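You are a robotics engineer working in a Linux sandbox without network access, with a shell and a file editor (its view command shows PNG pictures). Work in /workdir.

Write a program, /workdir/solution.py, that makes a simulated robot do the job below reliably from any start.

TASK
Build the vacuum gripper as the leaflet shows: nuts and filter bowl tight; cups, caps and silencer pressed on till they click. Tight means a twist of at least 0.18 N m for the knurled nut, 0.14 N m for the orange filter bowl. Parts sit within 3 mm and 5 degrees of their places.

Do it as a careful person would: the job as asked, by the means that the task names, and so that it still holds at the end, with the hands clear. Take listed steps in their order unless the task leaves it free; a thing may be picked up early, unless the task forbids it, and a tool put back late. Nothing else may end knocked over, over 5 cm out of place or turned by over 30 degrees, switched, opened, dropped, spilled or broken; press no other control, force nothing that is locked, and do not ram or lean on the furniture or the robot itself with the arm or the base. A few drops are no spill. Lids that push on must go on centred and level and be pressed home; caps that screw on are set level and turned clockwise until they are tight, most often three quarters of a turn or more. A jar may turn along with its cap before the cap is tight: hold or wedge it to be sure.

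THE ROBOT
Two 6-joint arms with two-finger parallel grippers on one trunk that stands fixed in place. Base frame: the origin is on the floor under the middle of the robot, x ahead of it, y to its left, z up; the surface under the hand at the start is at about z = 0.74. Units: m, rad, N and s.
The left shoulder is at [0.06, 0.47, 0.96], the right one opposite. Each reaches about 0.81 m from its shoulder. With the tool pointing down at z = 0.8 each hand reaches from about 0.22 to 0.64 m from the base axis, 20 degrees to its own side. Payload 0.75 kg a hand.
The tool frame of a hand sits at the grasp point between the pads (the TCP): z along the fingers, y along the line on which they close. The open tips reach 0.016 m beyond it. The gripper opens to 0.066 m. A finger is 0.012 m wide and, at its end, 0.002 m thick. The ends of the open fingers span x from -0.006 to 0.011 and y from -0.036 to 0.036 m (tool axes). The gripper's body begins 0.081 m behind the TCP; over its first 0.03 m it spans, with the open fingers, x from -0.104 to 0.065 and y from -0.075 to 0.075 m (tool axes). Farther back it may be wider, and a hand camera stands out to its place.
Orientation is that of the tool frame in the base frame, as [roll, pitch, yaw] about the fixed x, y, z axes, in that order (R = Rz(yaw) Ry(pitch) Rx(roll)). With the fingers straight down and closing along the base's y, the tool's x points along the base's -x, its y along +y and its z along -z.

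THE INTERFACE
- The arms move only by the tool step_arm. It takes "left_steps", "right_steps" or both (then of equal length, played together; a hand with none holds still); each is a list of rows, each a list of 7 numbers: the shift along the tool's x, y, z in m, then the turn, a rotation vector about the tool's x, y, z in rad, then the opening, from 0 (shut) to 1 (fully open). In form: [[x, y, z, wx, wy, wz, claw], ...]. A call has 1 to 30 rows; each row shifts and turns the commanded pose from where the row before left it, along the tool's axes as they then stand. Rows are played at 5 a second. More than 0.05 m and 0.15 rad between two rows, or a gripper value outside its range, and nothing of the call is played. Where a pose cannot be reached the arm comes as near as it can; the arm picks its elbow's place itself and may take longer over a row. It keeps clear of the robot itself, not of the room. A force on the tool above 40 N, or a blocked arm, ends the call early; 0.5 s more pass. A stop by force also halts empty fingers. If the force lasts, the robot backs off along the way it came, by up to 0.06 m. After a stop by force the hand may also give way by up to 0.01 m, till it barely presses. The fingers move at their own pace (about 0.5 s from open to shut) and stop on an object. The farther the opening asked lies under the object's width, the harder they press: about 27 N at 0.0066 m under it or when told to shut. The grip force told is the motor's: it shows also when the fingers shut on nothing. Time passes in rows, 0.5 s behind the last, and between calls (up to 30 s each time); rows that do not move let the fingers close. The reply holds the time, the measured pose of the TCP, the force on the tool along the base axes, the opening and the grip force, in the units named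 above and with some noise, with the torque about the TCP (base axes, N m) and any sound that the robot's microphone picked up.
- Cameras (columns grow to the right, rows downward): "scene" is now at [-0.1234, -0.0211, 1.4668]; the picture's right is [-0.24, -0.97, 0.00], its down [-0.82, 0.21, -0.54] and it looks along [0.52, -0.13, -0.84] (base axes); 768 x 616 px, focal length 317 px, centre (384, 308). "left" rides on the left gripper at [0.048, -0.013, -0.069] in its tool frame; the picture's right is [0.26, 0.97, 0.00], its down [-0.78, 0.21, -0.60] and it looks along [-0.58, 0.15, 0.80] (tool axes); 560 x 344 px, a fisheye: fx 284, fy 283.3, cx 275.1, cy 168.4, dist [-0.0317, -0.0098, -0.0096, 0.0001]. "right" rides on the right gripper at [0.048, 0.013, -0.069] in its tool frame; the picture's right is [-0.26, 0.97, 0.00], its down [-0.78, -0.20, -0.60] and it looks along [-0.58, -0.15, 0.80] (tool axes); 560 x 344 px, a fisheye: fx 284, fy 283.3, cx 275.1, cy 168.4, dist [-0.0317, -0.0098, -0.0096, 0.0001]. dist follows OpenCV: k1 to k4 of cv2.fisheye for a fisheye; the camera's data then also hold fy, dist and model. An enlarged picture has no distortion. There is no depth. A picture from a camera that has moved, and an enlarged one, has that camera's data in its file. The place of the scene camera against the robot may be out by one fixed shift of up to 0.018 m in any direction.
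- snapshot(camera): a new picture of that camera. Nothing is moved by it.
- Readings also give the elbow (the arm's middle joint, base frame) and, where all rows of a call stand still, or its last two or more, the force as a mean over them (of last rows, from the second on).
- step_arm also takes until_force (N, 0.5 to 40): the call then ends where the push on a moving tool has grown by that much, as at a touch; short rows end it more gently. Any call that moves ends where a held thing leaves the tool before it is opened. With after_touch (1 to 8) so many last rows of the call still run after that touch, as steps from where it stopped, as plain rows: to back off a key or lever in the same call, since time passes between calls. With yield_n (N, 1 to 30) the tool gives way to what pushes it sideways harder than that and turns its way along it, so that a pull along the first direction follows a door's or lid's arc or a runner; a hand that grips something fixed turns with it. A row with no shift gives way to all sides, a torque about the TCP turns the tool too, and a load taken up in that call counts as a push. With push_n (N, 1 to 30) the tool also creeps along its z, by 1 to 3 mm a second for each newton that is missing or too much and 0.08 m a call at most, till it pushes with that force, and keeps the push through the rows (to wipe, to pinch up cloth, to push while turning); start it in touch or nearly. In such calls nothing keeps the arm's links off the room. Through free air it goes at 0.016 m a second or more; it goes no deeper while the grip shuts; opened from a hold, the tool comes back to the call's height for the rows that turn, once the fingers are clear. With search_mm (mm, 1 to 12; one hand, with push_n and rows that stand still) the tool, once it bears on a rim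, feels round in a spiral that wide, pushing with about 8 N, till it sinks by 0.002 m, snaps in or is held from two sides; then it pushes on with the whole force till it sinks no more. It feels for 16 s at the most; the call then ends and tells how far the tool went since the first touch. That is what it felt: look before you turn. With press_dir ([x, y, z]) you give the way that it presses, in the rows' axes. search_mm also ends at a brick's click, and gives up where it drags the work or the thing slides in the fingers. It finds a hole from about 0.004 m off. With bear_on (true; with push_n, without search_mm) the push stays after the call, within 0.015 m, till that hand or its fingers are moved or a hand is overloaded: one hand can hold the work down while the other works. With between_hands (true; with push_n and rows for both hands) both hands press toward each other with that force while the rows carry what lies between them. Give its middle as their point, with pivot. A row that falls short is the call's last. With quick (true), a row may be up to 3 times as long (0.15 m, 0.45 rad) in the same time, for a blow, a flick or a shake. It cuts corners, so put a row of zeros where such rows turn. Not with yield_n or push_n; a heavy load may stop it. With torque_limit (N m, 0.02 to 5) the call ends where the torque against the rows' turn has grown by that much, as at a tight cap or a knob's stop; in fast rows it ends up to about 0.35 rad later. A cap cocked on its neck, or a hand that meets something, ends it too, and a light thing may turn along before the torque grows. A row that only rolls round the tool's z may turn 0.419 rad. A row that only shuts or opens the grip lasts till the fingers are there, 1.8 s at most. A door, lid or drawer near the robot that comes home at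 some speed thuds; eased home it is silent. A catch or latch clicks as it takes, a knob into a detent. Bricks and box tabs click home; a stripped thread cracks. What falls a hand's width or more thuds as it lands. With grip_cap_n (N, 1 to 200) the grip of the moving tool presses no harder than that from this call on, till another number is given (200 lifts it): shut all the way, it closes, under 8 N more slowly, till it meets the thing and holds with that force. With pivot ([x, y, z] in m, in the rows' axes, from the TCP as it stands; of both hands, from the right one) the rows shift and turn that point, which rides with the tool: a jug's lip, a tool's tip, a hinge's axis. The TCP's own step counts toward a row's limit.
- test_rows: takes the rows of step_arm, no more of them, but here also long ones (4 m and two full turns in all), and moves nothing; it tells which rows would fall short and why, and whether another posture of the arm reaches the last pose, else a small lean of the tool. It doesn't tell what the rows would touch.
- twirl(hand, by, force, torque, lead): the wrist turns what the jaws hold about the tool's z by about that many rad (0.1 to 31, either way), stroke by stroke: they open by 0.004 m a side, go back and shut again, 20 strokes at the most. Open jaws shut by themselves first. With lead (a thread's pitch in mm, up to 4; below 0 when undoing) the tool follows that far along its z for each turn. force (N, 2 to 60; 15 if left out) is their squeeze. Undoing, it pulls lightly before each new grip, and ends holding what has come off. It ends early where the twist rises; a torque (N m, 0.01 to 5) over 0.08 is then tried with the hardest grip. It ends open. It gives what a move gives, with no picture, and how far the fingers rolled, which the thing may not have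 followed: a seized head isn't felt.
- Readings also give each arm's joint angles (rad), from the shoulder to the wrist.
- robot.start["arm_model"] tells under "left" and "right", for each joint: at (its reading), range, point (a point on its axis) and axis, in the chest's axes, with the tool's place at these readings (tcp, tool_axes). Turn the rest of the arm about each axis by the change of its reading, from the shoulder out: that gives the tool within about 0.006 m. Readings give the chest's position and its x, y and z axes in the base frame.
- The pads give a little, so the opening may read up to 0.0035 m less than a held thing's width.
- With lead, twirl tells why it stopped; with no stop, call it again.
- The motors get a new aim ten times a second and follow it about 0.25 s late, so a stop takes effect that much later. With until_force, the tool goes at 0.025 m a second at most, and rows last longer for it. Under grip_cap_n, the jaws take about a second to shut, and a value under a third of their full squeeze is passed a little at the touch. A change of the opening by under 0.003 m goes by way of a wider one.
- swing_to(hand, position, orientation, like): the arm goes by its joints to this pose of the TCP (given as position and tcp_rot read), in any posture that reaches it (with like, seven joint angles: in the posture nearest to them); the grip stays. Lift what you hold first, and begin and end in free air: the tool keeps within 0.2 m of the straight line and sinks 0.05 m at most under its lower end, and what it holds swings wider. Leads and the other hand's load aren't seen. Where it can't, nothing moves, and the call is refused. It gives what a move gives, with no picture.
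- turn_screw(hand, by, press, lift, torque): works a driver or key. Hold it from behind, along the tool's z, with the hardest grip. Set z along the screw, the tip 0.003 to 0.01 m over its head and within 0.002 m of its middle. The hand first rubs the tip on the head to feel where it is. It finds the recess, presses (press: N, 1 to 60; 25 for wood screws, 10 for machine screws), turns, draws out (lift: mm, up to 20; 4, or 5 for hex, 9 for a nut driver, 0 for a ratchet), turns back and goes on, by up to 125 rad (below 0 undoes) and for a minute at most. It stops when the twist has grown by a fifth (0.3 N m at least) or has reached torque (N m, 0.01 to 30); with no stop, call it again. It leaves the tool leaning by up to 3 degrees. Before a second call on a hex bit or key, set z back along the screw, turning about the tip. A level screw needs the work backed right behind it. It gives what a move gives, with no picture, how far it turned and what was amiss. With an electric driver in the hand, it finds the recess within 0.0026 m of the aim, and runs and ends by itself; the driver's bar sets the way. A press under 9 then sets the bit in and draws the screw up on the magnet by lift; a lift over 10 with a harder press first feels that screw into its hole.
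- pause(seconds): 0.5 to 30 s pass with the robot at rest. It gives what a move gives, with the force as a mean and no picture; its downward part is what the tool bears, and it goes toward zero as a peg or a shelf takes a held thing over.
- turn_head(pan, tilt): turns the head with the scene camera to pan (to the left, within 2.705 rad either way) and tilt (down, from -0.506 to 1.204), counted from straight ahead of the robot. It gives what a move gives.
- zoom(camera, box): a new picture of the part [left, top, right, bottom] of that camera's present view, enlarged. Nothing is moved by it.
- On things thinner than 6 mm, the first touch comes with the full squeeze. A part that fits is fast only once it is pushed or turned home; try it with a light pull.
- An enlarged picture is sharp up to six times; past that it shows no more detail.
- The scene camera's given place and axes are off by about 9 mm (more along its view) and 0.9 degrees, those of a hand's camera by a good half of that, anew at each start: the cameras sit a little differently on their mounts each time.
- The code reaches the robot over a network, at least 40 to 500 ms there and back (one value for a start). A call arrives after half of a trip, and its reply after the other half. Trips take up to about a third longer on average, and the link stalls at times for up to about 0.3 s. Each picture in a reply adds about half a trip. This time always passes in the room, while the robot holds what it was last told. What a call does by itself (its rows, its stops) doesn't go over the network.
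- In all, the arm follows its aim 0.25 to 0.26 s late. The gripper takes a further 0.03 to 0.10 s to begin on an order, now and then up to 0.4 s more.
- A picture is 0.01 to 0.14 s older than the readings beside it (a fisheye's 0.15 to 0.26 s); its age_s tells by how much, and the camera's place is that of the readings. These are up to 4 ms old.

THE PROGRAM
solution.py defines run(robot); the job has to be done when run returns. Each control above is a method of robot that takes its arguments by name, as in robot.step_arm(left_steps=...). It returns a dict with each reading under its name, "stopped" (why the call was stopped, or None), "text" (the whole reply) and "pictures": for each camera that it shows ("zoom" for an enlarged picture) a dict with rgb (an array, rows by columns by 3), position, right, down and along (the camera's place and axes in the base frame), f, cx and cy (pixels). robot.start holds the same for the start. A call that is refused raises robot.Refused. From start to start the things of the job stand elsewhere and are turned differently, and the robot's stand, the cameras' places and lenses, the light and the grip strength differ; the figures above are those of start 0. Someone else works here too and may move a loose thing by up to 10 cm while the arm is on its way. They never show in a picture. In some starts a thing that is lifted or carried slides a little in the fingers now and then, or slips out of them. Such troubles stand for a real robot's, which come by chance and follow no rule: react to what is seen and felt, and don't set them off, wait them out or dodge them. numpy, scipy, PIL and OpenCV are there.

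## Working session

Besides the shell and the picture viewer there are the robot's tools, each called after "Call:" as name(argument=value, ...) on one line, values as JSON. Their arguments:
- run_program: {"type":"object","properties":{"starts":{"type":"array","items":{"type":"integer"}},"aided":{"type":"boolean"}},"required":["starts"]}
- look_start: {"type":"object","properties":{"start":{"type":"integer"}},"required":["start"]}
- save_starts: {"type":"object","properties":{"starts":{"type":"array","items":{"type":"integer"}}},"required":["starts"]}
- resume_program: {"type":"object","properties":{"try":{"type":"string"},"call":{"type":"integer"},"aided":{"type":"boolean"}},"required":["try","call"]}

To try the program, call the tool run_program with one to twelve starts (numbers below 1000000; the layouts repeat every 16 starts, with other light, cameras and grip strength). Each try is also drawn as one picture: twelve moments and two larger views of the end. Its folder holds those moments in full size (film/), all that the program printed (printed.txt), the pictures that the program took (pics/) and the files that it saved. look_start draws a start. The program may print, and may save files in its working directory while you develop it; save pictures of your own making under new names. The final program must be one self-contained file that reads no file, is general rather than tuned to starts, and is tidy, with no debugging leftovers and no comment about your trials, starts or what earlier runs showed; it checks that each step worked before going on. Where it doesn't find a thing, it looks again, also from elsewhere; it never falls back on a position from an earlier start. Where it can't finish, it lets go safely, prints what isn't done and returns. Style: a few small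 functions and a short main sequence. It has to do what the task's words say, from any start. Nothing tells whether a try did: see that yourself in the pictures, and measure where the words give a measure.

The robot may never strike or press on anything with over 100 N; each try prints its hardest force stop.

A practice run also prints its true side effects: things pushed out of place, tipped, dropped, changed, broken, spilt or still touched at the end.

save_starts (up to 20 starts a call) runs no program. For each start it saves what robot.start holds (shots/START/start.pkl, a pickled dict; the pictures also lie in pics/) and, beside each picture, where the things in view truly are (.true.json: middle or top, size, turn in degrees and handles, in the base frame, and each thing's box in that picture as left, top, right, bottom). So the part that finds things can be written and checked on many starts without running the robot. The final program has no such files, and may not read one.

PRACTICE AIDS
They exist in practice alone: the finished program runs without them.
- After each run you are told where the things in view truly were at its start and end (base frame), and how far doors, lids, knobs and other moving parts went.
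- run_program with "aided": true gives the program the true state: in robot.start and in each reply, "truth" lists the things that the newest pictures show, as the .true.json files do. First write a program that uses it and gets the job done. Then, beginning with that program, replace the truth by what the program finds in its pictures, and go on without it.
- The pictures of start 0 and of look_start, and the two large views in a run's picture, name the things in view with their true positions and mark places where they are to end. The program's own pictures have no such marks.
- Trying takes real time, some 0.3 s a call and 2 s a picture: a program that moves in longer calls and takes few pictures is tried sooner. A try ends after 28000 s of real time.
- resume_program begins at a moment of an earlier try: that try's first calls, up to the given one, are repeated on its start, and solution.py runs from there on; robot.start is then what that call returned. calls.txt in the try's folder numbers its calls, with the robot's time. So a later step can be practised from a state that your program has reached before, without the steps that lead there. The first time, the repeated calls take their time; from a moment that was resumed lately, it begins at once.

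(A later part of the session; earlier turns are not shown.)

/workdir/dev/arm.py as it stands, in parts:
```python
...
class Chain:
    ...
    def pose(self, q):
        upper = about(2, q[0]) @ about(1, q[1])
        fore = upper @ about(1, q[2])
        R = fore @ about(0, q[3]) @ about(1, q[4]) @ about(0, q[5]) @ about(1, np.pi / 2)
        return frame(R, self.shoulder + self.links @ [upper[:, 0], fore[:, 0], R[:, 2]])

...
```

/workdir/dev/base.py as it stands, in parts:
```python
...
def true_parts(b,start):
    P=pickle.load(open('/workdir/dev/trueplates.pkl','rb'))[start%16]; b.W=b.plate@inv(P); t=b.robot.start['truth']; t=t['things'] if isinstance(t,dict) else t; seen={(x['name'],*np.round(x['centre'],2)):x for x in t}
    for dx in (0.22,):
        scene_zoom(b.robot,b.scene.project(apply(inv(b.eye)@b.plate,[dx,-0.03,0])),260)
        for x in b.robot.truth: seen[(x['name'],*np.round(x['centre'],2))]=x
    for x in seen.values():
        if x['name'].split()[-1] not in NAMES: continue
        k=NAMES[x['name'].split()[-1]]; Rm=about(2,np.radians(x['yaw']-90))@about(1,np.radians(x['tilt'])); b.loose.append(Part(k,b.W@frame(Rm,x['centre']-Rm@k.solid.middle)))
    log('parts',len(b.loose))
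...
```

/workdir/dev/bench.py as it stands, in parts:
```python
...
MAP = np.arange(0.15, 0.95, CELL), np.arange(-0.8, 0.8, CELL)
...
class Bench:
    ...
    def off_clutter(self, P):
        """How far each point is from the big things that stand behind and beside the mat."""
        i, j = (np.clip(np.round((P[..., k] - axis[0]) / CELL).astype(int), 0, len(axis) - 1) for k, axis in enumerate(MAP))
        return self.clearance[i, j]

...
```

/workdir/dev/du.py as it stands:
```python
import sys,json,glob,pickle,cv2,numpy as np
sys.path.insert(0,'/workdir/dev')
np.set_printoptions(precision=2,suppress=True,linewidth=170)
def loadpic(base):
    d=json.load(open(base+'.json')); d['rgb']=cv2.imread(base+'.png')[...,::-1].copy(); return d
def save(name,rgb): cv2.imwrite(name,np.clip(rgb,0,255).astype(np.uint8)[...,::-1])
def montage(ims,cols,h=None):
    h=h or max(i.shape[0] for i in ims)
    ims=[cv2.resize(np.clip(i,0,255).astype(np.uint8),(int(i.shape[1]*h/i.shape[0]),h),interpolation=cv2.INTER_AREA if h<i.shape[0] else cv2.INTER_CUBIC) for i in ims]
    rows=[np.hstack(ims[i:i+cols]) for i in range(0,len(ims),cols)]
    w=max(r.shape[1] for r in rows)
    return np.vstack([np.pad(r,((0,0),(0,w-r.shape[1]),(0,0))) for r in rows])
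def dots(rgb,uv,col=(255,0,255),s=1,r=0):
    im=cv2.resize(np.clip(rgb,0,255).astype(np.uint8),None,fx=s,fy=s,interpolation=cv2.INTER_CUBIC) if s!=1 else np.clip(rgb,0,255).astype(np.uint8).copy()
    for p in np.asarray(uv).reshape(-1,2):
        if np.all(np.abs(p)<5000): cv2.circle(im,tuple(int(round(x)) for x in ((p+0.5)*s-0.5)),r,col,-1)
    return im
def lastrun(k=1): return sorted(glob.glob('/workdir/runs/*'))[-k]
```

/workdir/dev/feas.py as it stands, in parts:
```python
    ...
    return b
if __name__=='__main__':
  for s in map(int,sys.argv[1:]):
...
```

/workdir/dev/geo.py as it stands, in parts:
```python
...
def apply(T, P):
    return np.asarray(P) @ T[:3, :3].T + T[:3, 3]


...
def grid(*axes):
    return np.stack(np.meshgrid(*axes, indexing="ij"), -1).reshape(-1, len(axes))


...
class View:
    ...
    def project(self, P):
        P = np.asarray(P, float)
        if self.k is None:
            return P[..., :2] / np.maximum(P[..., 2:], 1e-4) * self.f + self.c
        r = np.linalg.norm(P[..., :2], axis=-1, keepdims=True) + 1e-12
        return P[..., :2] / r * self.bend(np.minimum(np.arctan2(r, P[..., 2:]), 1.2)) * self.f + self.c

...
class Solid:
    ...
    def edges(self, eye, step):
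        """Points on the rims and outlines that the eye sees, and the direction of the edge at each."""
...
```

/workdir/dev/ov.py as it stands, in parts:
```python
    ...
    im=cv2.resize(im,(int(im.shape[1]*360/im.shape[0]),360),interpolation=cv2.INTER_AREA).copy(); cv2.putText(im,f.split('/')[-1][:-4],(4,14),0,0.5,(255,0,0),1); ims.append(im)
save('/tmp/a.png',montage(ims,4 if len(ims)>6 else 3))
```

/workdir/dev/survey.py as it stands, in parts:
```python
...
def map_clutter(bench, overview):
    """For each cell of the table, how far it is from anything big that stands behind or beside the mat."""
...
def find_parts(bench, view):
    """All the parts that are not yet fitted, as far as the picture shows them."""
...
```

Call:
run_program(starts=[16,17,18,19,20,21,22,23], aided=true)

```text
start 16: the program ran to its end; ended at 13 s after 17 calls; force stops 0; side effects: none; picture: runs/020_start16/film.png
truly, at the start (base frame, m): blue spacer middle [0.397, -0.184, 0.756], turned -95.0 degrees; blue spacer middle [0.534, 0.103, 0.756], turned 100.0 degrees; blue spacer middle [0.348, -0.136, 0.756], turned -96.0 degrees; blue spacer middle [0.462, 0.113, 0.756], turned 91.0 degrees; filter cartridge middle [0.435, 0.196, 0.761], turned 49.0 degrees; knurled nut middle [0.644, -0.121, 0.754], turned 6.0 degrees; suction cup middle [0.518, -0.355, 0.761], turned -37.0 degrees; knurled nut middle [0.635, -0.171, 0.754], turned -111.0 degrees; suction cup middle [0.387, -0.438, 0.761], turned 79.0 degrees; knurled nut middle [0.493, 0.214, 0.754], turned -129.0 degrees; suction cup middle [0.426, -0.091, 0.761], turned 129.0 degrees; knurled nut middle [0.371, -0.002, 0.754], turned -64.0 degrees; suction cup middle [0.674, -0.411, 0.753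], turned 8.0 degrees; red blanking cap middle [0.448, -0.3, 0.756], turned 100.0 degrees; red blanking cap middle [0.399, -0.243, 0.756], turned 146.0 degrees; orange filter bowl middle [0.574, 0.178, 0.764], turned -97.0 degrees
truly, at the end (base frame, m): blue spacer middle [0.397, -0.184, 0.756], turned -95.0 degrees; blue spacer middle [0.534, 0.103, 0.756], turned 100.0 degrees; blue spacer middle [0.348, -0.136, 0.756], turned -96.0 degrees; blue spacer middle [0.462, 0.113, 0.756], turned 91.0 degrees; filter cartridge middle [0.435, 0.196, 0.761], turned 49.0 degrees; knurled nut middle [0.644, -0.121, 0.754], turned 6.0 degrees; suction cup middle [0.518, -0.355, 0.761], turned -37.0 degrees; knurled nut middle [0.635, -0.171, 0.754], turned -111.0 degrees; suction cup middle [0.387, -0.438, 0.761], turned 79.0 degrees; knurled nut middle [0.493, 0.214, 0.754], turned -129.0 degrees; suction cup middle [0.426, -0.091, 0.761], turned 129.0 degrees; knurled nut middle [0.371, -0.002, 0.754], turned -64.0 degrees; suction cup middle [0.674, -0.411, 0.753], turned 8.0 degrees; red blanking cap middle [0.448, -0.3, 0.756], turned 100.0 degrees; red blanking cap middle [0.399, -0.243, 0.756], turned 146.0 degrees; orange filter bowl middle [0.574, 0.178, 0.764], turned -97.0 degrees

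start 17: the program ran to its end; ended at 11 s after 17 calls; force stops 0; side effects: none; picture: runs/020_start17/film.png
truly, at the start (base frame, m): blue spacer middle [0.543, 0.237, 0.756], turned -100.0 degrees; blue spacer middle [0.583, 0.351, 0.756], turned 21.0 degrees; blue spacer middle [0.641, 0.26, 0.756], turned -7.0 degrees; blue spacer middle [0.67, 0.168, 0.749], turned 90.0 degrees; filter cartridge middle [0.443, 0.026, 0.761], turned -59.0 degrees; knurled nut middle [0.371, -0.099, 0.754], turned 131.0 degrees; suction cup middle [0.615, -0.356, 0.761], turned -71.0 degrees; knurled nut middle [0.495, 0.264, 0.754], turned 46.0 degrees; suction cup middle [0.647, -0.054, 0.761], turned 9.0 degrees; knurled nut middle [0.537, 0.169, 0.754], turned -164.0 degrees; suction cup middle [0.394, -0.031, 0.761], turned -110.0 degrees; knurled nut middle [0.348, 0.15, 0.754], turned 18.0 degrees; suction cup middle [0.421, -0.31, 0.761], turned 172.0 degrees; red blanking cap middle [0.428, -0.238, 0.756], turned -158.0 degrees; red blanking cap middle [0.384, 0.041, 0.756], turned -157.0 degrees; orange filter bowl middle [0.423, 0.32, 0.764], turned 146.0 degrees
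truly, at the end (base frame, m): blue spacer middle [0.543, 0.237, 0.756], turned -100.0 degrees; blue spacer middle [0.583, 0.351, 0.756], turned 21.0 degrees; blue spacer middle [0.641, 0.26, 0.756], turned -7.0 degrees; blue spacer middle [0.67, 0.168, 0.749], turned 90.0 degrees; filter cartridge middle [0.443, 0.026, 0.761], turned -59.0 degrees; knurled nut middle [0.371, -0.099, 0.754], turned 131.0 degrees; suction cup middle [0.615, -0.356, 0.761], turned -71.0 degrees; knurled nut middle [0.495, 0.264, 0.754], turned 46.0 degrees; suction cup middle [0.647, -0.054, 0.761], turned 9.0 degrees; knurled nut middle [0.537, 0.169, 0.754], turned -164.0 degrees; suction cup middle [0.394, -0.031, 0.761], turned -110.0 degrees; knurled nut middle [0.348, 0.15, 0.754], turned 18.0 degrees; suction cup middle [0.421, -0.31, 0.761], turned 172.0 degrees; red blanking cap middle [0.428, -0.238, 0.756], turned -158.0 degrees; red blanking cap middle [0.384, 0.041, 0.756], turned -157.0 degrees; orange filter bowl middle [0.423, 0.32, 0.764], turned 146.0 degrees

start 18: the program ran to its end; ended at 12 s after 19 calls; force stops 0; side effects: none; picture: runs/020_start18/film.png
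truly, at the start (base frame, m): blue spacer middle [0.61, 0.198, 0.748], turned -40.0 degrees; blue spacer middle [0.318, 0.189, 0.756], turned 149.0 degrees; blue spacer middle [0.484, 0.116, 0.756], turned -134.0 degrees; blue spacer middle [0.368, -0.104, 0.756], turned 160.0 degrees; filter cartridge middle [0.434, 0.072, 0.761], turned 62.0 degrees; knurled nut middle [0.605, 0.123, 0.751], turned 166.0 degrees; suction cup middle [0.598, -0.049, 0.761], turned -95.0 degrees; knurled nut middle [0.513, 0.309, 0.754], turned 119.0 degrees; suction cup middle [0.323, -0.2, 0.761], turned -27.0 degrees; knurled nut middle [0.376, 0.31, 0.754], turned -127.0 degrees; suction cup middle [0.557, -0.31, 0.761], turned 29.0 degrees; knurled nut middle [0.451, 0.323, 0.754], turned 52.0 degrees; suction cup middle [0.42, -0.309, 0.761], turned -109.0 degrees; red blanking cap middle [0.318, -0.021, 0.756], turned 65.0 degrees; red blanking cap middle [0.288, -0.327, 0.756], turned -61.0 degrees; orange filter bowl middle [0.31, 0.106, 0.764], turned 54.0 degrees
truly, at the end (base frame, m): blue spacer middle [0.61, 0.198, 0.748], turned -40.0 degrees; blue spacer middle [0.318, 0.189, 0.756], turned 149.0 degrees; blue spacer middle [0.484, 0.116, 0.756], turned -134.0 degrees; blue spacer middle [0.368, -0.104, 0.756], turned 160.0 degrees; filter cartridge middle [0.434, 0.072, 0.761], turned 62.0 degrees; knurled nut middle [0.605, 0.123, 0.751], turned 166.0 degrees; suction cup middle [0.598, -0.049, 0.761], turned -95.0 degrees; knurled nut middle [0.513, 0.309, 0.754], turned 119.0 degrees; suction cup middle [0.323, -0.2, 0.761], turned -27.0 degrees; knurled nut middle [0.376, 0.31, 0.754], turned -127.0 degrees; suction cup middle [0.557, -0.31, 0.761],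 turned 29.0 degrees; knurled nut middle [0.451, 0.323, 0.754], turned 52.0 degrees; suction cup middle [0.42, -0.309, 0.761], turned -109.0 degrees; red blanking cap middle [0.318, -0.021, 0.756], turned 65.0 degrees; red blanking cap middle [0.288, -0.327, 0.756], turned -61.0 degrees; orange filter bowl middle [0.31, 0.106, 0.764], turned 54.0 degrees

start 19: the program ran to its end; ended at 17 s after 17 calls; force stops 0; side effects: none; picture: runs/020_start19/film.png
truly, at the start (base frame, m): blue spacer middle [0.571, 0.33, 0.756], turned -23.0 degrees; blue spacer middle [0.594, -0.112, 0.756], turned -11.0 degrees; blue spacer middle [0.329, 0.196, 0.756], turned 8.0 degrees; blue spacer middle [0.33, 0.065, 0.756], turned -48.0 degrees; filter cartridge middle [0.504, 0.342, 0.761], turned 41.0 degrees; knurled nut middle [0.553, 0.243, 0.754], turned 34.0 degrees; suction cup middle [0.378, -0.1, 0.761], turned -156.0 degrees; knurled nut middle [0.392, 0.081, 0.754], turned 55.0 degrees; suction cup middle [0.462, -0.263, 0.761], turned 62.0 degrees; knurled nut middle [0.563, 0.114, 0.754], turned -150.0 degrees; suction cup middle [0.453, -0.327, 0.761], turned 1.0 degrees; knurled nut middle [0.332, 0.341, 0.754], turned 66.0 degrees; suction cup middle [0.312, -0.167, 0.761], turned 147.0 degrees; red blanking cap middle [0.597, -0.044, 0.756], turned -106.0 degrees; red blanking cap middle [0.497, -0.363, 0.756], turned -8.0 degrees; orange filter bowl middle [0.349, 0.279, 0.764], turned -134.0 degrees
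truly, at the end (base frame, m): blue spacer middle [0.571, 0.33, 0.756], turned -23.0 degrees; blue spacer middle [0.594, -0.112, 0.756], turned -11.0 degrees; blue spacer middle [0.329, 0.196, 0.756], turned 8.0 degrees; blue spacer middle [0.33, 0.065, 0.756], turned -48.0 degrees; filter cartridge middle [0.504, 0.342, 0.761], turned 41.0 degrees; knurled nut middle [0.553, 0.243, 0.754], turned 34.0 degrees; suction cup middle [0.378, -0.1, 0.761], turned -156.0 degrees; knurled nut middle [0.392, 0.081, 0.754], turned 55.0 degrees; suction cup middle [0.462, -0.263, 0.761], turned 62.0 degrees; knurled nut middle [0.563, 0.114, 0.754], turned -150.0 degrees; suction cup middle [0.453, -0.327, 0.761], turned 1.0 degrees; knurled nut middle [0.332, 0.341, 0.754], turned 66.0 degrees; suction cup middle [0.312, -0.167, 0.761], turned 147.0 degrees; red blanking cap middle [0.497, -0.363, 0.756], turned -8.0 degrees; orange filter bowl middle [0.349, 0.279, 0.764], turned -134.0 degrees; bronze silencer middle [0.503, -0.329, 0.766], turned -28.0 degrees

start 20: the program ran to its end; ended at 11 s after 17 calls; force stops 0; side effects: none; picture: runs/020_start20/film.png
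truly, at the start (base frame, m): blue spacer middle [0.598, 0.165, 0.756], turned -101.0 degrees; blue spacer middle [0.398, 0.206, 0.756], turned 87.0 degrees; blue spacer middle [0.374, -0.135, 0.756], turned -90.0 degrees; blue spacer middle [0.353, -0.305, 0.756], turned 58.0 degrees; filter cartridge middle [0.584, 0.129, 0.761], turned 115.0 degrees; knurled nut middle [0.333, -0.208, 0.754], turned -128.0 degrees; suction cup middle [0.528, -0.338, 0.761], turned 111.0 degrees; knurled nut middle [0.343, 0.035, 0.754], turned 178.0 degrees; suction cup middle [0.598, -0.427, 0.761], turned -111.0 degrees; knurled nut middle [0.342, 0.182, 0.754], turned -141.0 degrees; suction cup middle [0.414, -0.5, 0.761], turned -10.0 degrees; knurled nut middle [0.515, 0.174, 0.754], turned 140.0 degrees; suction cup middle [0.402, -0.409, 0.761], turned -101.0 degrees; red blanking cap middle [0.456, -0.443, 0.756], turned 161.0 degrees; red blanking cap middle [0.572, -0.169, 0.756], turned -151.0 degrees; orange filter bowl middle [0.325, -0.101, 0.764], turned -15.0 degrees
truly, at the end (base frame, m): blue spacer middle [0.598, 0.165, 0.756], turned -101.0 degrees; blue spacer middle [0.398, 0.206, 0.756], turned 87.0 degrees; blue spacer middle [0.374, -0.135, 0.756], turned -90.0 degrees; blue spacer middle [0.353, -0.305, 0.756], turned 58.0 degrees; filter cartridge middle [0.584, 0.129, 0.761], turned 115.0 degrees; knurled nut middle [0.333, -0.208, 0.754], turned -128.0 degrees; suction cup middle [0.528, -0.338, 0.761], turned 111.0 degrees; knurled nut middle [0.343, 0.035, 0.754], turned 178.0 degrees; suction cup middle [0.598, -0.427, 0.761], turned -111.0 degrees; knurled nut middle [0.342, 0.182, 0.754], turned -141.0 degrees; suction cup middle [0.414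, -0.5, 0.761], turned -10.0 degrees; knurled nut middle [0.515, 0.174, 0.754], turned 140.0 degrees; suction cup middle [0.402, -0.409, 0.761], turned -101.0 degrees; red blanking cap middle [0.456, -0.443, 0.756], turned 161.0 degrees; red blanking cap middle [0.572, -0.169, 0.756], turned -151.0 degrees; orange filter bowl middle [0.325, -0.101, 0.764], turned -15.0 degrees

start 21: the program ran to its end; ended at 19 s after 17 calls; force stops 0; side effects: none; picture: runs/020_start21/film.png
truly, at the start (base frame, m): blue spacer middle [0.501, 0.278, 0.756], turned -105.0 degrees; blue spacer middle [0.454, 0.011, 0.756], turned -175.0 degrees; blue spacer middle [0.387, 0.263, 0.756], turned -84.0 degrees; blue spacer middle [0.611, 0.164, 0.748], turned -49.0 degrees; filter cartridge middle [0.446, 0.264, 0.761], turned -82.0 degrees; knurled nut middle [0.579, 0.11, 0.754], turned 75.0 degrees; suction cup middle [0.523, -0.307, 0.761], turned -112.0 degrees; knurled nut middle [0.479, 0.131, 0.754], turned 158.0 degrees; suction cup middle [0.43, -0.466, 0.761], turned -127.0 degrees; knurled nut middle [0.293, 0.101, 0.754], turned -175.0 degrees; suction cup middle [0.346, -0.046, 0.761], turned 153.0 degrees; knurled nut middle [0.594, -0.064, 0.754], turned 142.0 degrees; suction cup middle [0.69, -0.409, 0.753], turned 71.0 degrees; red blanking cap middle [0.419, -0.382, 0.756], turned -159.0 degrees; red blanking cap middle [0.353, -0.137, 0.756], turned -81.0 degrees; orange filter bowl middle [0.4, 0.158, 0.764], turned -38.0 degrees
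truly, at the end (base frame, m): blue spacer middle [0.501, 0.278, 0.756], turned -105.0 degrees; blue spacer middle [0.454, 0.011, 0.756], turned -175.0 degrees; blue spacer middle [0.387, 0.263, 0.756], turned -84.0 degrees; blue spacer middle [0.611, 0.164, 0.748], turned -49.0 degrees; filter cartridge middle [0.446, 0.264, 0.761], turned -82.0 degrees; knurled nut middle [0.579, 0.11, 0.754], turned 75.0 degrees; suction cup middle [0.523, -0.307, 0.761], turned -112.0 degrees; knurled nut middle [0.479, 0.131, 0.754], turned 158.0 degrees; suction cup middle [0.43, -0.466, 0.761], turned -127.0 degrees; knurled nut middle [0.293, 0.101, 0.754], turned -175.0 degrees; suction cup middle [0.346, -0.046, 0.761], turned 153.0 degrees; knurled nut middle [0.594, -0.064, 0.754], turned 142.0 degrees; suction cup middle [0.69, -0.409, 0.753], turned 71.0 degrees; red blanking cap middle [0.419, -0.382, 0.756], turned -159.0 degrees; red blanking cap middle [0.353, -0.137, 0.756], turned -81.0 degrees; orange filter bowl middle [0.4, 0.158, 0.764], turned -38.0 degrees

start 22: the program ran to its end; ended at 17 s after 17 calls; force stops 0; side effects: none; picture: runs/020_start22/film.png
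truly, at the start (base frame, m): blue spacer middle [0.558, 0.31, 0.756], turned 39.0 degrees; blue spacer middle [0.398, 0.192, 0.756], turned -45.0 degrees; blue spacer middle [0.583, 0.237, 0.756], turned 1.0 degrees; blue spacer middle [0.474, 0.305, 0.756], turned 143.0 degrees; filter cartridge middle [0.568, 0.275, 0.761], turned -72.0 degrees; knurled nut middle [0.525, 0.251, 0.754], turned 37.0 degrees; suction cup middle [0.528, -0.254, 0.761], turned 178.0 degrees; knurled nut middle [0.333, -0.06, 0.754], turned 22.0 degrees; suction cup middle [0.616, -0.338, 0.754], turned 115.0 degrees; knurled nut middle [0.355, 0.036, 0.754], turned -179.0 degrees; suction cup middle [0.427, -0.368, 0.761], turned 24.0 degrees; knurled nut middle [0.342, 0.178, 0.754], turned 73.0 degrees; suction cup middle [0.375, -0.213, 0.761], turned 101.0 degrees; red blanking cap middle [0.543, -0.356, 0.756], turned -144.0 degrees; red blanking cap middle [0.291, -0.063, 0.756], turned -85.0 degrees; orange filter bowl middle [0.324, 0.091, 0.764], turned 8.0 degrees
truly, at the end (base frame, m): blue spacer middle [0.558, 0.31, 0.756], turned 39.0 degrees; blue spacer middle [0.398, 0.192, 0.756], turned -45.0 degrees; blue spacer middle [0.583, 0.237, 0.756], turned 1.0 degrees; blue spacer middle [0.474, 0.305, 0.756], turned 143.0 degrees; filter cartridge middle [0.568, 0.275, 0.761], turned -72.0 degrees; knurled nut middle [0.525, 0.251, 0.754], turned 37.0 degrees; suction cup middle [0.528, -0.254, 0.761], turned 178.0 degrees; knurled nut middle [0.333, -0.06, 0.754], turned 22.0 degrees; suction cup middle [0.616, -0.338, 0.754], turned 115.0 degrees; knurled nut middle [0.355, 0.036, 0.754], turned -179.0 degrees; suction cup middle [0.427, -0.368, 0.761], turned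 24.0 degrees; knurled nut middle [0.342, 0.178, 0.754], turned 73.0 degrees; suction cup middle [0.375, -0.213, 0.761], turned 101.0 degrees; red blanking cap middle [0.543, -0.356, 0.756], turned -144.0 degrees; red blanking cap middle [0.291, -0.063, 0.756], turned -85.0 degrees; orange filter bowl middle [0.324, 0.091, 0.764], turned 8.0 degrees

start 23: the program ran to its end; ended at 11 s after 17 calls; force stops 0; side effects: none; picture: runs/020_start23/film.png
truly, at the start (base frame, m): blue spacer middle [0.434, 0.114, 0.756], turned -177.0 degrees; blue spacer middle [0.543, -0.172, 0.756], turned -176.0 degrees; blue spacer middle [0.283, -0.089, 0.756], turned 176.0 degrees; blue spacer middle [0.418, 0.258, 0.756], turned -38.0 degrees; filter cartridge middle [0.277, 0.062, 0.761], turned -60.0 degrees; knurled nut middle [0.286, 0.3, 0.754], turned 154.0 degrees; suction cup middle [0.278, 0.013, 0.761], turned -154.0 degrees; knurled nut middle [0.557, 0.132, 0.75], turned -3.0 degrees; suction cup middle [0.429, -0.169, 0.761], turned 38.0 degrees; knurled nut middle [0.344, 0.097, 0.754], turned -2.0 degrees; suction cup middle [0.338, -0.14, 0.761], turned 12.0 degrees; knurled nut middle [0.549, 0.022, 0.754], turned -114.0 degrees; suction cup middle [0.375, -0.325, 0.761], turned -118.0 degrees; red blanking cap middle [0.487, -0.316, 0.756], turned -3.0 degrees; red blanking cap middle [0.559, -0.029, 0.748], turned -158.0 degrees; orange filter bowl middle [0.528, 0.29, 0.764], turned -101.0 degrees
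truly, at the end (base frame, m): blue spacer middle [0.434, 0.114, 0.756], turned -177.0 degrees; blue spacer middle [0.543, -0.172, 0.756], turned -176.0 degrees; blue spacer middle [0.283, -0.089, 0.756], turned 176.0 degrees; blue spacer middle [0.418, 0.258, 0.756], turned -38.0 degrees; filter cartridge middle [0.277, 0.062, 0.761], turned -60.0 degrees; knurled nut middle [0.286, 0.3, 0.754], turned 154.0 degrees; suction cup middle [0.278, 0.013, 0.761], turned -154.0 degrees; knurled nut middle [0.557, 0.132, 0.75], turned -3.0 degrees; suction cup middle [0.429, -0.169, 0.761], turned 38.0 degrees; knurled nut middle [0.344, 0.097, 0.754], turned -2.0 degrees; suction cup middle [0.338, -0.14, 0.761], turned 12.0 degrees; knurled nut middle [0.549, 0.022, 0.754], turned -114.0 degrees; suction cup middle [0.375, -0.325, 0.761], turned -118.0 degrees; red blanking cap middle [0.487, -0.316, 0.756], turned -3.0 degrees; orange filter bowl middle [0.528, 0.29, 0.764], turned -101.0 degrees; bronze silencer middle [0.302, -0.335, 0.766], turned 119.0 degrees
```

Call:
run_program(starts=[24,25,26,27,28,29,30,31], aided=true)

```text
start 24: the program ran to its end; ended at 20 s after 19 calls; force stops 0; side effects: none; picture: runs/021_start24/film.png
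truly, at the start (base frame, m): blue spacer middle [0.439, 0.327, 0.756], turned -26.0 degrees; blue spacer middle [0.518, 0.316, 0.756], turned 71.0 degrees; blue spacer middle [0.346, 0.126, 0.756], turned 132.0 degrees; blue spacer middle [0.414, 0.096, 0.756], turned 81.0 degrees; filter cartridge middle [0.302, 0.114, 0.761], turned 118.0 degrees; knurled nut middle [0.366, -0.126, 0.754], turned 35.0 degrees; suction cup middle [0.303, -0.118, 0.761], turned 55.0 degrees; knurled nut middle [0.413, 0.218, 0.754], turned 146.0 degrees; suction cup middle [0.412, -0.301, 0.761], turned 159.0 degrees; knurled nut middle [0.297, 0.015, 0.754], turned -39.0 degrees; suction cup middle [0.579, -0.121, 0.761], turned -88.0 degrees; knurled nut middle [0.459, 0.266, 0.754], turned 85.0 degrees; suction cup middle [0.582, -0.312, 0.761], turned -23.0 degrees; red blanking cap middle [0.436, 0.051, 0.756], turned -97.0 degrees; red blanking cap middle [0.331, -0.177, 0.756], turned -102.0 degrees; orange filter bowl middle [0.371, -0.065, 0.764], turned -26.0 degrees
truly, at the end (base frame, m): blue spacer middle [0.439, 0.327, 0.756], turned -26.0 degrees; blue spacer middle [0.518, 0.316, 0.756], turned 71.0 degrees; blue spacer middle [0.346, 0.126, 0.756], turned 132.0 degrees; blue spacer middle [0.414, 0.096, 0.756], turned 81.0 degrees; filter cartridge middle [0.302, 0.114, 0.761], turned 118.0 degrees; knurled nut middle [0.366, -0.126, 0.754], turned 35.0 degrees; suction cup middle [0.303, -0.118, 0.761], turned 55.0 degrees; knurled nut middle [0.413, 0.218, 0.754], turned 146.0 degrees; suction cup middle [0.412, -0.301, 0.761], turned 159.0 degrees; knurled nut middle [0.297, 0.015, 0.754], turned -39.0 degrees; suction cup middle [0.579, -0.121, 0.761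], turned -88.0 degrees; knurled nut middle [0.459, 0.266, 0.754], turned 85.0 degrees; suction cup middle [0.582, -0.312, 0.761], turned -23.0 degrees; red blanking cap middle [0.436, 0.051, 0.756], turned -97.0 degrees; red blanking cap middle [0.331, -0.177, 0.756], turned -102.0 degrees; orange filter bowl middle [0.371, -0.065, 0.764], turned -26.0 degrees

start 25: the program ran to its end; ended at 12 s after 17 calls; force stops 0; side effects: none; picture: runs/021_start25/film.png
truly, at the start (base frame, m): blue spacer middle [0.301, -0.146, 0.756], turned 127.0 degrees; blue spacer middle [0.486, 0.178, 0.756], turned -144.0 degrees; blue spacer middle [0.617, 0.108, 0.749], turned 87.0 degrees; blue spacer middle [0.404, 0.04, 0.756], turned 51.0 degrees; filter cartridge middle [0.341, -0.155, 0.761], turned -131.0 degrees; knurled nut middle [0.42, 0.198, 0.754], turned -120.0 degrees; suction cup middle [0.584, -0.385, 0.761], turned 159.0 degrees; knurled nut middle [0.536, -0.02, 0.754], turned -121.0 degrees; suction cup middle [0.365, -0.265, 0.761], turned -19.0 degrees; knurled nut middle [0.317, -0.074, 0.754], turned 122.0 degrees; suction cup middle [0.387, -0.093, 0.761], turned -165.0 degrees; knurled nut middle [0.54, 0.202, 0.754], turned -91.0 degrees; suction cup middle [0.339, -0.455, 0.761], turned -53.0 degrees; red blanking cap middle [0.477, -0.046, 0.756], turned -145.0 degrees; red blanking cap middle [0.478, -0.298, 0.756], turned -86.0 degrees; orange filter bowl middle [0.352, 0.154, 0.764], turned 158.0 degrees
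truly, at the end (base frame, m): blue spacer middle [0.301, -0.146, 0.756], turned 127.0 degrees; blue spacer middle [0.486, 0.178, 0.756], turned -144.0 degrees; blue spacer middle [0.617, 0.108, 0.749], turned 87.0 degrees; blue spacer middle [0.404, 0.04, 0.756], turned 51.0 degrees; filter cartridge middle [0.341, -0.155, 0.761], turned -131.0 degrees; knurled nut middle [0.42, 0.198, 0.754], turned -120.0 degrees; suction cup middle [0.584, -0.385, 0.761], turned 159.0 degrees; knurled nut middle [0.536, -0.02, 0.754], turned -121.0 degrees; suction cup middle [0.365, -0.265, 0.761], turned -19.0 degrees; knurled nut middle [0.317, -0.074, 0.754], turned 122.0 degrees; suction cup middle [0.387, -0.093, 0.761], turned -165.0 degrees; knurled nut middle [0.54, 0.202, 0.754], turned -91.0 degrees; suction cup middle [0.339, -0.455, 0.761], turned -53.0 degrees; red blanking cap middle [0.477, -0.046, 0.756], turned -145.0 degrees; red blanking cap middle [0.478, -0.298, 0.756], turned -86.0 degrees; orange filter bowl middle [0.352, 0.154, 0.764], turned 158.0 degrees

start 26: the program ran to its end; ended at 17 s after 17 calls; force stops 0; side effects: none; picture: runs/021_start26/film.png
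truly, at the start (base frame, m): blue spacer middle [0.385, -0.026, 0.756], turned 87.0 degrees; blue spacer middle [0.641, 0.224, 0.748], turned -62.0 degrees; blue spacer middle [0.395, 0.027, 0.756], turned 146.0 degrees; blue spacer middle [0.443, 0.209, 0.756], turned -168.0 degrees; filter cartridge middle [0.499, 0.167, 0.761], turned 104.0 degrees; knurled nut middle [0.336, -0.078, 0.754], turned 86.0 degrees; suction cup middle [0.577, -0.246, 0.761], turned -132.0 degrees; knurled nut middle [0.322, 0.232, 0.754], turned 13.0 degrees; suction cup middle [0.616, -0.336, 0.753], turned -10.0 degrees; knurled nut middle [0.584, 0.201, 0.754], turned -91.0 degrees; suction cup middle [0.34, -0.318, 0.761], turned -21.0 degrees; knurled nut middle [0.403, 0.257, 0.754], turned -155.0 degrees; suction cup middle [0.432, -0.277, 0.761], turned 10.0 degrees; red blanking cap middle [0.33, -0.012, 0.756], turned 118.0 degrees; red blanking cap middle [0.614, -0.172, 0.748], turned 90.0 degrees; orange filter bowl middle [0.474, 0.358, 0.757], turned -3.0 degrees
truly, at the end (base frame, m): blue spacer middle [0.385, -0.026, 0.756], turned 87.0 degrees; blue spacer middle [0.641, 0.224, 0.748], turned -62.0 degrees; blue spacer middle [0.395, 0.027, 0.756], turned 146.0 degrees; blue spacer middle [0.443, 0.209, 0.756], turned -168.0 degrees; filter cartridge middle [0.499, 0.167, 0.761], turned 104.0 degrees; knurled nut middle [0.336, -0.078, 0.754], turned 86.0 degrees; suction cup middle [0.577, -0.246, 0.761], turned -132.0 degrees; knurled nut middle [0.322, 0.232, 0.754], turned 13.0 degrees; suction cup middle [0.616, -0.336, 0.753], turned -10.0 degrees; knurled nut middle [0.584, 0.201, 0.754], turned -91.0 degrees; suction cup middle [0.34, -0.318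, 0.761], turned -21.0 degrees; knurled nut middle [0.403, 0.257, 0.754], turned -155.0 degrees; suction cup middle [0.432, -0.277, 0.761], turned 10.0 degrees; red blanking cap middle [0.33, -0.012, 0.756], turned 118.0 degrees; red blanking cap middle [0.614, -0.172, 0.748], turned 90.0 degrees; orange filter bowl middle [0.474, 0.358, 0.757], turned -3.0 degrees

start 27: the program ran to its end; ended at 11 s after 17 calls; force stops 0; side effects: none; picture: runs/021_start27/film.png
truly, at the start (base frame, m): blue spacer middle [0.306, 0.148, 0.756], turned -14.0 degrees; blue spacer middle [0.381, -0.172, 0.756], turned 38.0 degrees; blue spacer middle [0.407, 0.109, 0.756], turned -144.0 degrees; blue spacer middle [0.381, 0.276, 0.756], turned 155.0 degrees; filter cartridge middle [0.479, 0.227, 0.761], turned 167.0 degrees; knurled nut middle [0.296, -0.209, 0.754], turned -91.0 degrees; suction cup middle [0.588, -0.361, 0.761], turned -151.0 degrees; knurled nut middle [0.311, -0.016, 0.754], turned 120.0 degrees; suction cup middle [0.59, -0.216, 0.761], turned -47.0 degrees; knurled nut middle [0.53, 0.226, 0.754], turned 153.0 degrees; suction cup middle [0.329, -0.413, 0.761], turned 90.0 degrees; knurled nut middle [0.584, -0.006, 0.754], turned 94.0 degrees; suction cup middle [0.452, -0.348, 0.761], turned 37.0 degrees; red blanking cap middle [0.313, -0.12, 0.756], turned 173.0 degrees; red blanking cap middle [0.352, -0.025, 0.756], turned -9.0 degrees; orange filter bowl middle [0.452, 0.161, 0.764], turned 149.0 degrees
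truly, at the end (base frame, m): blue spacer middle [0.306, 0.148, 0.756], turned -14.0 degrees; blue spacer middle [0.381, -0.172, 0.756], turned 38.0 degrees; blue spacer middle [0.407, 0.109, 0.756], turned -144.0 degrees; blue spacer middle [0.381, 0.276, 0.756], turned 155.0 degrees; filter cartridge middle [0.479, 0.227, 0.761], turned 167.0 degrees; knurled nut middle [0.296, -0.209, 0.754], turned -91.0 degrees; suction cup middle [0.588, -0.361, 0.761], turned -151.0 degrees; knurled nut middle [0.311, -0.016, 0.754], turned 120.0 degrees; suction cup middle [0.59, -0.216, 0.761], turned -47.0 degrees; knurled nut middle [0.53, 0.226, 0.754], turned 153.0 degrees; suction cup middle [0.329, -0.413, 0.761], turned 90.0 degrees; knurled nut middle [0.584, -0.006, 0.754], turned 94.0 degrees; suction cup middle [0.452, -0.348, 0.761], turned 37.0 degrees; red blanking cap middle [0.313, -0.12, 0.756], turned 173.0 degrees; red blanking cap middle [0.352, -0.025, 0.756], turned -9.0 degrees; orange filter bowl middle [0.452, 0.161, 0.764], turned 149.0 degrees

start 28: the program ran to its end; ended at 11 s after 17 calls; force stops 0; side effects: none; picture: runs/021_start28/film.png
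truly, at the start (base frame, m): blue spacer middle [0.592, -0.152, 0.756], turned 124.0 degrees; blue spacer middle [0.313, 0.161, 0.756], turned 95.0 degrees; blue spacer middle [0.356, -0.112, 0.756], turned 79.0 degrees; blue spacer middle [0.326, 0.28, 0.756], turned 164.0 degrees; filter cartridge middle [0.475, 0.278, 0.761], turned -18.0 degrees; knurled nut middle [0.308, 0.213, 0.754], turned 45.0 degrees; suction cup middle [0.398, -0.397, 0.761], turned -132.0 degrees; knurled nut middle [0.61, 0.203, 0.748], turned -107.0 degrees; suction cup middle [0.523, -0.269, 0.761], turned 109.0 degrees; knurled nut middle [0.48, 0.143, 0.754], turned -59.0 degrees; suction cup middle [0.52, 0.089, 0.761], turned 10.0 degrees; knurled nut middle [0.47, 0.319, 0.754], turned 150.0 degrees; suction cup middle [0.411, -0.326, 0.761], turned -132.0 degrees; red blanking cap middle [0.609, -0.219, 0.748], turned -60.0 degrees; red blanking cap middle [0.374, -0.161, 0.756], turned 63.0 degrees; orange filter bowl middle [0.349, -0.001, 0.764], turned -68.0 degrees
truly, at the end (base frame, m): blue spacer middle [0.592, -0.152, 0.756], turned 124.0 degrees; blue spacer middle [0.313, 0.161, 0.756], turned 95.0 degrees; blue spacer middle [0.356, -0.112, 0.756], turned 79.0 degrees; blue spacer middle [0.326, 0.28, 0.756], turned 164.0 degrees; filter cartridge middle [0.475, 0.278, 0.761], turned -18.0 degrees; knurled nut middle [0.308, 0.213, 0.754], turned 45.0 degrees; suction cup middle [0.398, -0.397, 0.761], turned -132.0 degrees; knurled nut middle [0.61, 0.203, 0.748], turned -107.0 degrees; suction cup middle [0.523, -0.269, 0.761], turned 109.0 degrees; knurled nut middle [0.48, 0.143, 0.754], turned -59.0 degrees; suction cup middle [0.52, 0.089, 0.761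], turned 10.0 degrees; knurled nut middle [0.47, 0.319, 0.754], turned 150.0 degrees; suction cup middle [0.411, -0.326, 0.761], turned -132.0 degrees; red blanking cap middle [0.609, -0.219, 0.748], turned -60.0 degrees; red blanking cap middle [0.374, -0.161, 0.756], turned 63.0 degrees; orange filter bowl middle [0.349, -0.001, 0.764], turned -68.0 degrees

start 29: the program ran to its end; ended at 12 s after 17 calls; force stops 0; side effects: none; picture: runs/021_start29/film.png
truly, at the start (base frame, m): blue spacer middle [0.479, 0.291, 0.756], turned -48.0 degrees; blue spacer middle [0.398, 0.085, 0.756], turned -51.0 degrees; blue spacer middle [0.58, 0.157, 0.756], turned 32.0 degrees; blue spacer middle [0.368, -0.027, 0.756], turned 173.0 degrees; filter cartridge middle [0.29, 0.142, 0.761], turned 7.0 degrees; knurled nut middle [0.334, 0.318, 0.754], turned 40.0 degrees; suction cup middle [0.353, -0.1, 0.761], turned 78.0 degrees; knurled nut middle [0.532, 0.326, 0.754], turned 113.0 degrees; suction cup middle [0.595, -0.244, 0.761], turned 74.0 degrees; knurled nut middle [0.456, 0.204, 0.754], turned -53.0 degrees; suction cup middle [0.525, -0.247, 0.761], turned 85.0 degrees; knurled nut middle [0.397, 0.28, 0.754], turned -30.0 degrees; suction cup middle [0.341, -0.296, 0.761], turned -95.0 degrees; red blanking cap middle [0.685, -0.283, 0.748], turned -76.0 degrees; red blanking cap middle [0.588, -0.347, 0.756], turned 45.0 degrees; orange filter bowl middle [0.555, 0.265, 0.764], turned -179.0 degrees
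truly, at the end (base frame, m): blue spacer middle [0.479, 0.291, 0.756], turned -48.0 degrees; blue spacer middle [0.398, 0.085, 0.756], turned -51.0 degrees; blue spacer middle [0.58, 0.157, 0.756], turned 32.0 degrees; blue spacer middle [0.368, -0.027, 0.756], turned 173.0 degrees; filter cartridge middle [0.29, 0.142, 0.761], turned 7.0 degrees; knurled nut middle [0.334, 0.318, 0.754], turned 40.0 degrees; suction cup middle [0.353, -0.1, 0.761], turned 78.0 degrees; knurled nut middle [0.532, 0.326, 0.754], turned 113.0 degrees; suction cup middle [0.595, -0.244, 0.761], turned 74.0 degrees; knurled nut middle [0.456, 0.204, 0.754], turned -53.0 degrees; suction cup middle [0.525, -0.247, 0.761], turned 85.0 degrees; knurled nut middle [0.397, 0.28, 0.754], turned -30.0 degrees; suction cup middle [0.341, -0.296, 0.761], turned -95.0 degrees; red blanking cap middle [0.685, -0.283, 0.748], turned -76.0 degrees; red blanking cap middle [0.588, -0.347, 0.756], turned 45.0 degrees; orange filter bowl middle [0.555, 0.265, 0.764], turned -179.0 degrees

start 30: the program ran to its end; ended at 13 s after 19 calls; force stops 0; side effects: none; picture: runs/021_start30/film.png
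truly, at the start (base frame, m): blue spacer middle [0.289, 0.248, 0.756], turned 10.0 degrees; blue spacer middle [0.355, 0.29, 0.756], turned 26.0 degrees; blue spacer middle [0.383, 0.227, 0.756], turned -75.0 degrees; blue spacer middle [0.575, -0.004, 0.756], turned 20.0 degrees; filter cartridge middle [0.478, 0.314, 0.761], turned 103.0 degrees; knurled nut middle [0.427, 0.22, 0.754], turned -23.0 degrees; suction cup middle [0.594, 0.07, 0.761], turned 151.0 degrees; knurled nut middle [0.425, 0.295, 0.754], turned 20.0 degrees; suction cup middle [0.536, -0.207, 0.761], turned -165.0 degrees; knurled nut middle [0.318, 0.024, 0.754], turned -1.0 degrees; suction cup middle [0.391, -0.407, 0.761], turned -117.0 degrees; knurled nut middle [0.365, 0.053, 0.754], turned -147.0 degrees; suction cup middle [0.381, -0.147, 0.761], turned -8.0 degrees; red blanking cap middle [0.453, -0.312, 0.756], turned -171.0 degrees; red blanking cap middle [0.459, -0.343, 0.756], turned 101.0 degrees; orange filter bowl middle [0.545, 0.313, 0.764], turned -143.0 degrees
truly, at the end (base frame, m): blue spacer middle [0.289, 0.248, 0.756], turned 10.0 degrees; blue spacer middle [0.355, 0.29, 0.756], turned 26.0 degrees; blue spacer middle [0.383, 0.227, 0.756], turned -75.0 degrees; blue spacer middle [0.575, -0.004, 0.756], turned 20.0 degrees; filter cartridge middle [0.478, 0.314, 0.761], turned 103.0 degrees; knurled nut middle [0.427, 0.22, 0.754], turned -23.0 degrees; suction cup middle [0.594, 0.07, 0.761], turned 151.0 degrees; knurled nut middle [0.425, 0.295, 0.754], turned 20.0 degrees; suction cup middle [0.536, -0.207, 0.761], turned -165.0 degrees; knurled nut middle [0.318, 0.024, 0.754], turned -1.0 degrees; suction cup middle [0.391, -0.407, 0.761],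 turned -117.0 degrees; knurled nut middle [0.365, 0.053, 0.754], turned -147.0 degrees; suction cup middle [0.381, -0.147, 0.761], turned -8.0 degrees; red blanking cap middle [0.453, -0.312, 0.756], turned -171.0 degrees; red blanking cap middle [0.459, -0.343, 0.756], turned 101.0 degrees; orange filter bowl middle [0.545, 0.313, 0.764], turned -143.0 degrees

start 31: the program ran to its end; ended at 14 s after 17 calls; force stops 0; side effects: none; picture: runs/021_start31/film.png
truly, at the start (base frame, m): blue spacer middle [0.583, 0.184, 0.756], turned 0.0 degrees; blue spacer middle [0.374, 0.155, 0.756], turned 127.0 degrees; blue spacer middle [0.465, 0.369, 0.756], turned 120.0 degrees; blue spacer middle [0.309, 0.243, 0.756], turned -49.0 degrees; filter cartridge middle [0.515, 0.403, 0.761], turned 26.0 degrees; knurled nut middle [0.419, 0.435, 0.751], turned 110.0 degrees; suction cup middle [0.579, -0.307, 0.761], turned -94.0 degrees; knurled nut middle [0.46, 0.32, 0.754], turned 96.0 degrees; suction cup middle [0.322, -0.098, 0.761], turned 92.0 degrees; knurled nut middle [0.329, 0.029, 0.754], turned -128.0 degrees; suction cup middle [0.317, 0.113, 0.761], turned -20.0 degrees; knurled nut middle [0.303, 0.325, 0.754], turned 167.0 degrees; suction cup middle [0.398, -0.283, 0.761], turned 107.0 degrees; red blanking cap middle [0.436, -0.141, 0.756], turned -113.0 degrees; red blanking cap middle [0.368, 0.106, 0.756], turned 10.0 degrees; orange filter bowl middle [0.682, 0.314, 0.756], turned 113.0 degrees
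truly, at the end (base frame, m): blue spacer middle [0.583, 0.184, 0.756], turned 0.0 degrees; blue spacer middle [0.374, 0.155, 0.756], turned 127.0 degrees; blue spacer middle [0.465, 0.369, 0.756], turned 120.0 degrees; blue spacer middle [0.309, 0.243, 0.756], turned -49.0 degrees; filter cartridge middle [0.515, 0.403, 0.761], turned 26.0 degrees; knurled nut middle [0.419, 0.435, 0.751], turned 110.0 degrees; suction cup middle [0.579, -0.307, 0.761], turned -94.0 degrees; knurled nut middle [0.46, 0.32, 0.754], turned 96.0 degrees; suction cup middle [0.322, -0.098, 0.761], turned 92.0 degrees; knurled nut middle [0.329, 0.029, 0.754], turned -128.0 degrees; suction cup middle [0.317, 0.113, 0.761], turned -20.0 degrees; knurled nut middle [0.303, 0.325, 0.754], turned 167.0 degrees; suction cup middle [0.398, -0.283, 0.761], turned 107.0 degrees; red blanking cap middle [0.436, -0.141, 0.756], turned -113.0 degrees; red blanking cap middle [0.368, 0.106, 0.756], turned 10.0 degrees; orange filter bowl middle [0.682, 0.314, 0.756], turned 113.0 degrees
```

```bash
cd /workdir && cat runs/02[01]_*/log.txt | grep -v '#' | paste - - - - | cut -c1-260 && cat > dev/tsurvey.py <<'EOF'
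import sys,time; sys.path.insert(0,'/workdir/dev')
from du import *
from plan import *
import survey
NAMES={k.name.split()[-1]:k for k in KINDS}
TP=pickle.load(open('/workdir/dev/trueplates.pkl','rb'))
def load(s):
    D=pickle.load(open(glob.glob(f'/workdir/runs/02[01]_start{s+16}/D.pkl')[0],'rb')); b=Bench(); b.plate,b.eye=D['plate'],D['eye']
    for k in ('view','scene'): D[k].rgb=np.float32(D[k].rgb)
    b.clearance=map_clutter(b,D['scene']); b.W=b.plate@inv(TP[s]); return b,D
def report(b,view,truth,W,name):
    for merit,p in sorted(b.dbg,key=lambda m:(KINDS.index(m[1].kind),-m[0])):
        c=[t for t in truth if t['name'].split()[-1]==p.kind.name.split()[-1]]; txt='?'
        if c:
            t=min(c,key=lambda t:np.linalg.norm(apply(W,t['centre'])-p.middle)); e=(p.middle-apply(W,t['centre']))*1000
            txt=f"err {e.round(0)} tilt {t['tilt']}" if np.linalg.norm(e)<20 else 'none'
        ok=p in b.loose; tilt=np.degrees(np.arccos(np.clip(p.pose[2,2],-1,1)))
        good=ok and txt.startswith('err') and abs(tilt-t['tilt'])<6 and np.linalg.norm(e)<8
        if not good and (ok or merit>0.7 or txt.startswith('err')) or good and merit<1.05: print('   ','TAKEN' if ok else 'left ',p.kind.name,p.dbg,'tilt',round(tilt),txt,(inv(b.plate)@p.pose)[:2,3].round(2))
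    print(name,len(b.loose),'min merit',{k.name[-4:]:round(float(min([m for m,p in b.dbg if p in b.loose and p.kind is k],default=0)),2) for k in KINDS},flush=True)
    im=view.rgb
    for p in b.loose:
        T=inv(b.eye)@p.pose; im=dots(im,view.project(apply(T,p.kind.solid.edges(inv(T)[:3,3],0.001)[0])))
    G=grid(*MAP,[TABLE_TOP]); G=G[(b.off_clutter(G)>0)&(b.off_clutter(G)<0.005)]
    return dots(im,view.project(apply(inv(b.eye),G)),(255,255,0),1,2)
if __name__=='__main__':
  ims=[]
  for s in map(int,sys.argv[1:]):
    b,D=load(s); t0=time.time(); b.loose=find_parts(b,D['view'])
    ims.append(report(b,D['view'],D['truth'],b.W,f'{s} {time.time()-t0:.0f}s'))
  save('/tmp/a.png',montage(ims,1 if len(ims)<4 else 2,420))
EOF
python3 - <<'EOF'
import sys; sys.path.insert(0,'/workdir/dev')
from tsurvey import *
ims=[]
for s in (0,1,6,15):
    b,D=load(s); ims.append(D['view'].rgb); print(D['view'].rgb.shape,len(D['truth']))
save('/tmp/a.png',montage(ims,2,440))
EOF
```

```text
fingers 1.0 [ 48.71 -15.89 -70.58]	fingers 0.98813856 [ 41.8   13.14 -70.56]	plate 0.869079 [ 0.54 -0.17  0.77]	zooms 6 (680, 2073, 3)
fingers 1.0 [ 42.55 -12.64 -66.66]	fingers 1.0 [ 43.6   11.49 -67.78]	plate 0.8531478 [ 0.54 -0.02  0.78]	zooms 6 (636, 1942, 3)
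fingers 1.0 [ 40.87 -17.41 -66.78]	fingers 0.9669316 [ 45.99  10.76 -72.22]	plate 0.83288085 [ 0.48 -0.07  0.77]	zooms 8 (832, 2465, 3)
fingers 1.0 [ 46.69 -13.05 -67.34]	fingers 1.0 [ 47.83   9.81 -72.26]	plate 0.8133398 [ 0.46 -0.    0.78]	zooms 6 (670, 1928, 3)
fingers 1.0 [ 46.28 -12.35 -63.26]	fingers 0.96673286 [ 43.23  12.6  -69.09]	plate 0.8638658 [ 0.48 -0.17  0.77]	zooms 6 (685, 2019, 3)
fingers 1.0 [ 44.72 -12.65 -70.55]	fingers 0.9904682 [ 40.91  11.   -61.47]	plate 0.8562951 [ 0.49 -0.11  0.79]	zooms 6 (718, 1991, 3)
fingers 1.0 [ 36.6  -14.16 -63.12]	fingers 0.96261185 [ 41.56   7.51 -72.38]	plate 0.8342001 [ 0.48 -0.07  0.78]	zooms 6 (742, 2212, 3)
fingers 1.0 [ 43.58 -16.08 -63.82]	fingers 1.0 [ 44.26  11.9  -60.4 ]	plate 0.8258723 [ 0.42 -0.03  0.79]	zooms 6 (733, 2126, 3)
fingers 1.0 [ 43.74 -18.42 -65.03]	fingers 1.0 [ 49.65  18.81 -69.38]	plate 0.08159593 [ 0.2  -0.31  0.76]	zooms 8 (1085, 2428, 3)
fingers 1.0 [ 48.26 -12.9  -77.33]	fingers 0.93256134 [ 36.64  16.5  -64.93]	plate 0.8633916 [ 0.49 -0.17  0.78]	zooms 6 (671, 1895, 3)
fingers 1.0 [ 42.3   -8.37 -64.26]	fingers 0.9835455 [ 49.02  10.73 -77.  ]	plate 0.8497963 [ 0.47 -0.08  0.79]	zooms 6 (686, 2017, 3)
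fingers 1.0 [ 48.42 -13.88 -69.1 ]	fingers 0.980795 [ 44.59   9.49 -61.32]	plate 0.864385 [ 0.48 -0.1   0.78]	zooms 6 (724, 2171, 3)
fingers 1.0 [ 54.1  -11.78 -72.34]	fingers 1.0 [ 43.43  15.56 -70.76]	plate 0.8452862 [ 0.47 -0.06  0.78]	zooms 6 (632, 1867, 3)
fingers 1.0 [ 40.11 -11.55 -68.18]	fingers 1.0 [ 42.79  14.14 -70.83]	plate 0.85892594 [ 0.5  -0.03  0.76]	zooms 6 (722, 2117, 3)
fingers 1.0 [ 40.6   -6.82 -64.19]	fingers 1.0 [ 47.34  18.3  -60.27]	plate 0.88494235 [ 0.51 -0.08  0.77]	zooms 8 (849, 2499, 3)
fingers 1.0 [ 48.28 -13.36 -70.98]	fingers 1.0 [ 45.94  16.94 -70.8 ]	plate 0.85048133 [0.49 0.03 0.78]	zooms 6 (694, 2061, 3)
(680, 2073, 3) 16
(636, 1942, 3) 16
(742, 2212, 3) 16
(694, 2061, 3) 16
```

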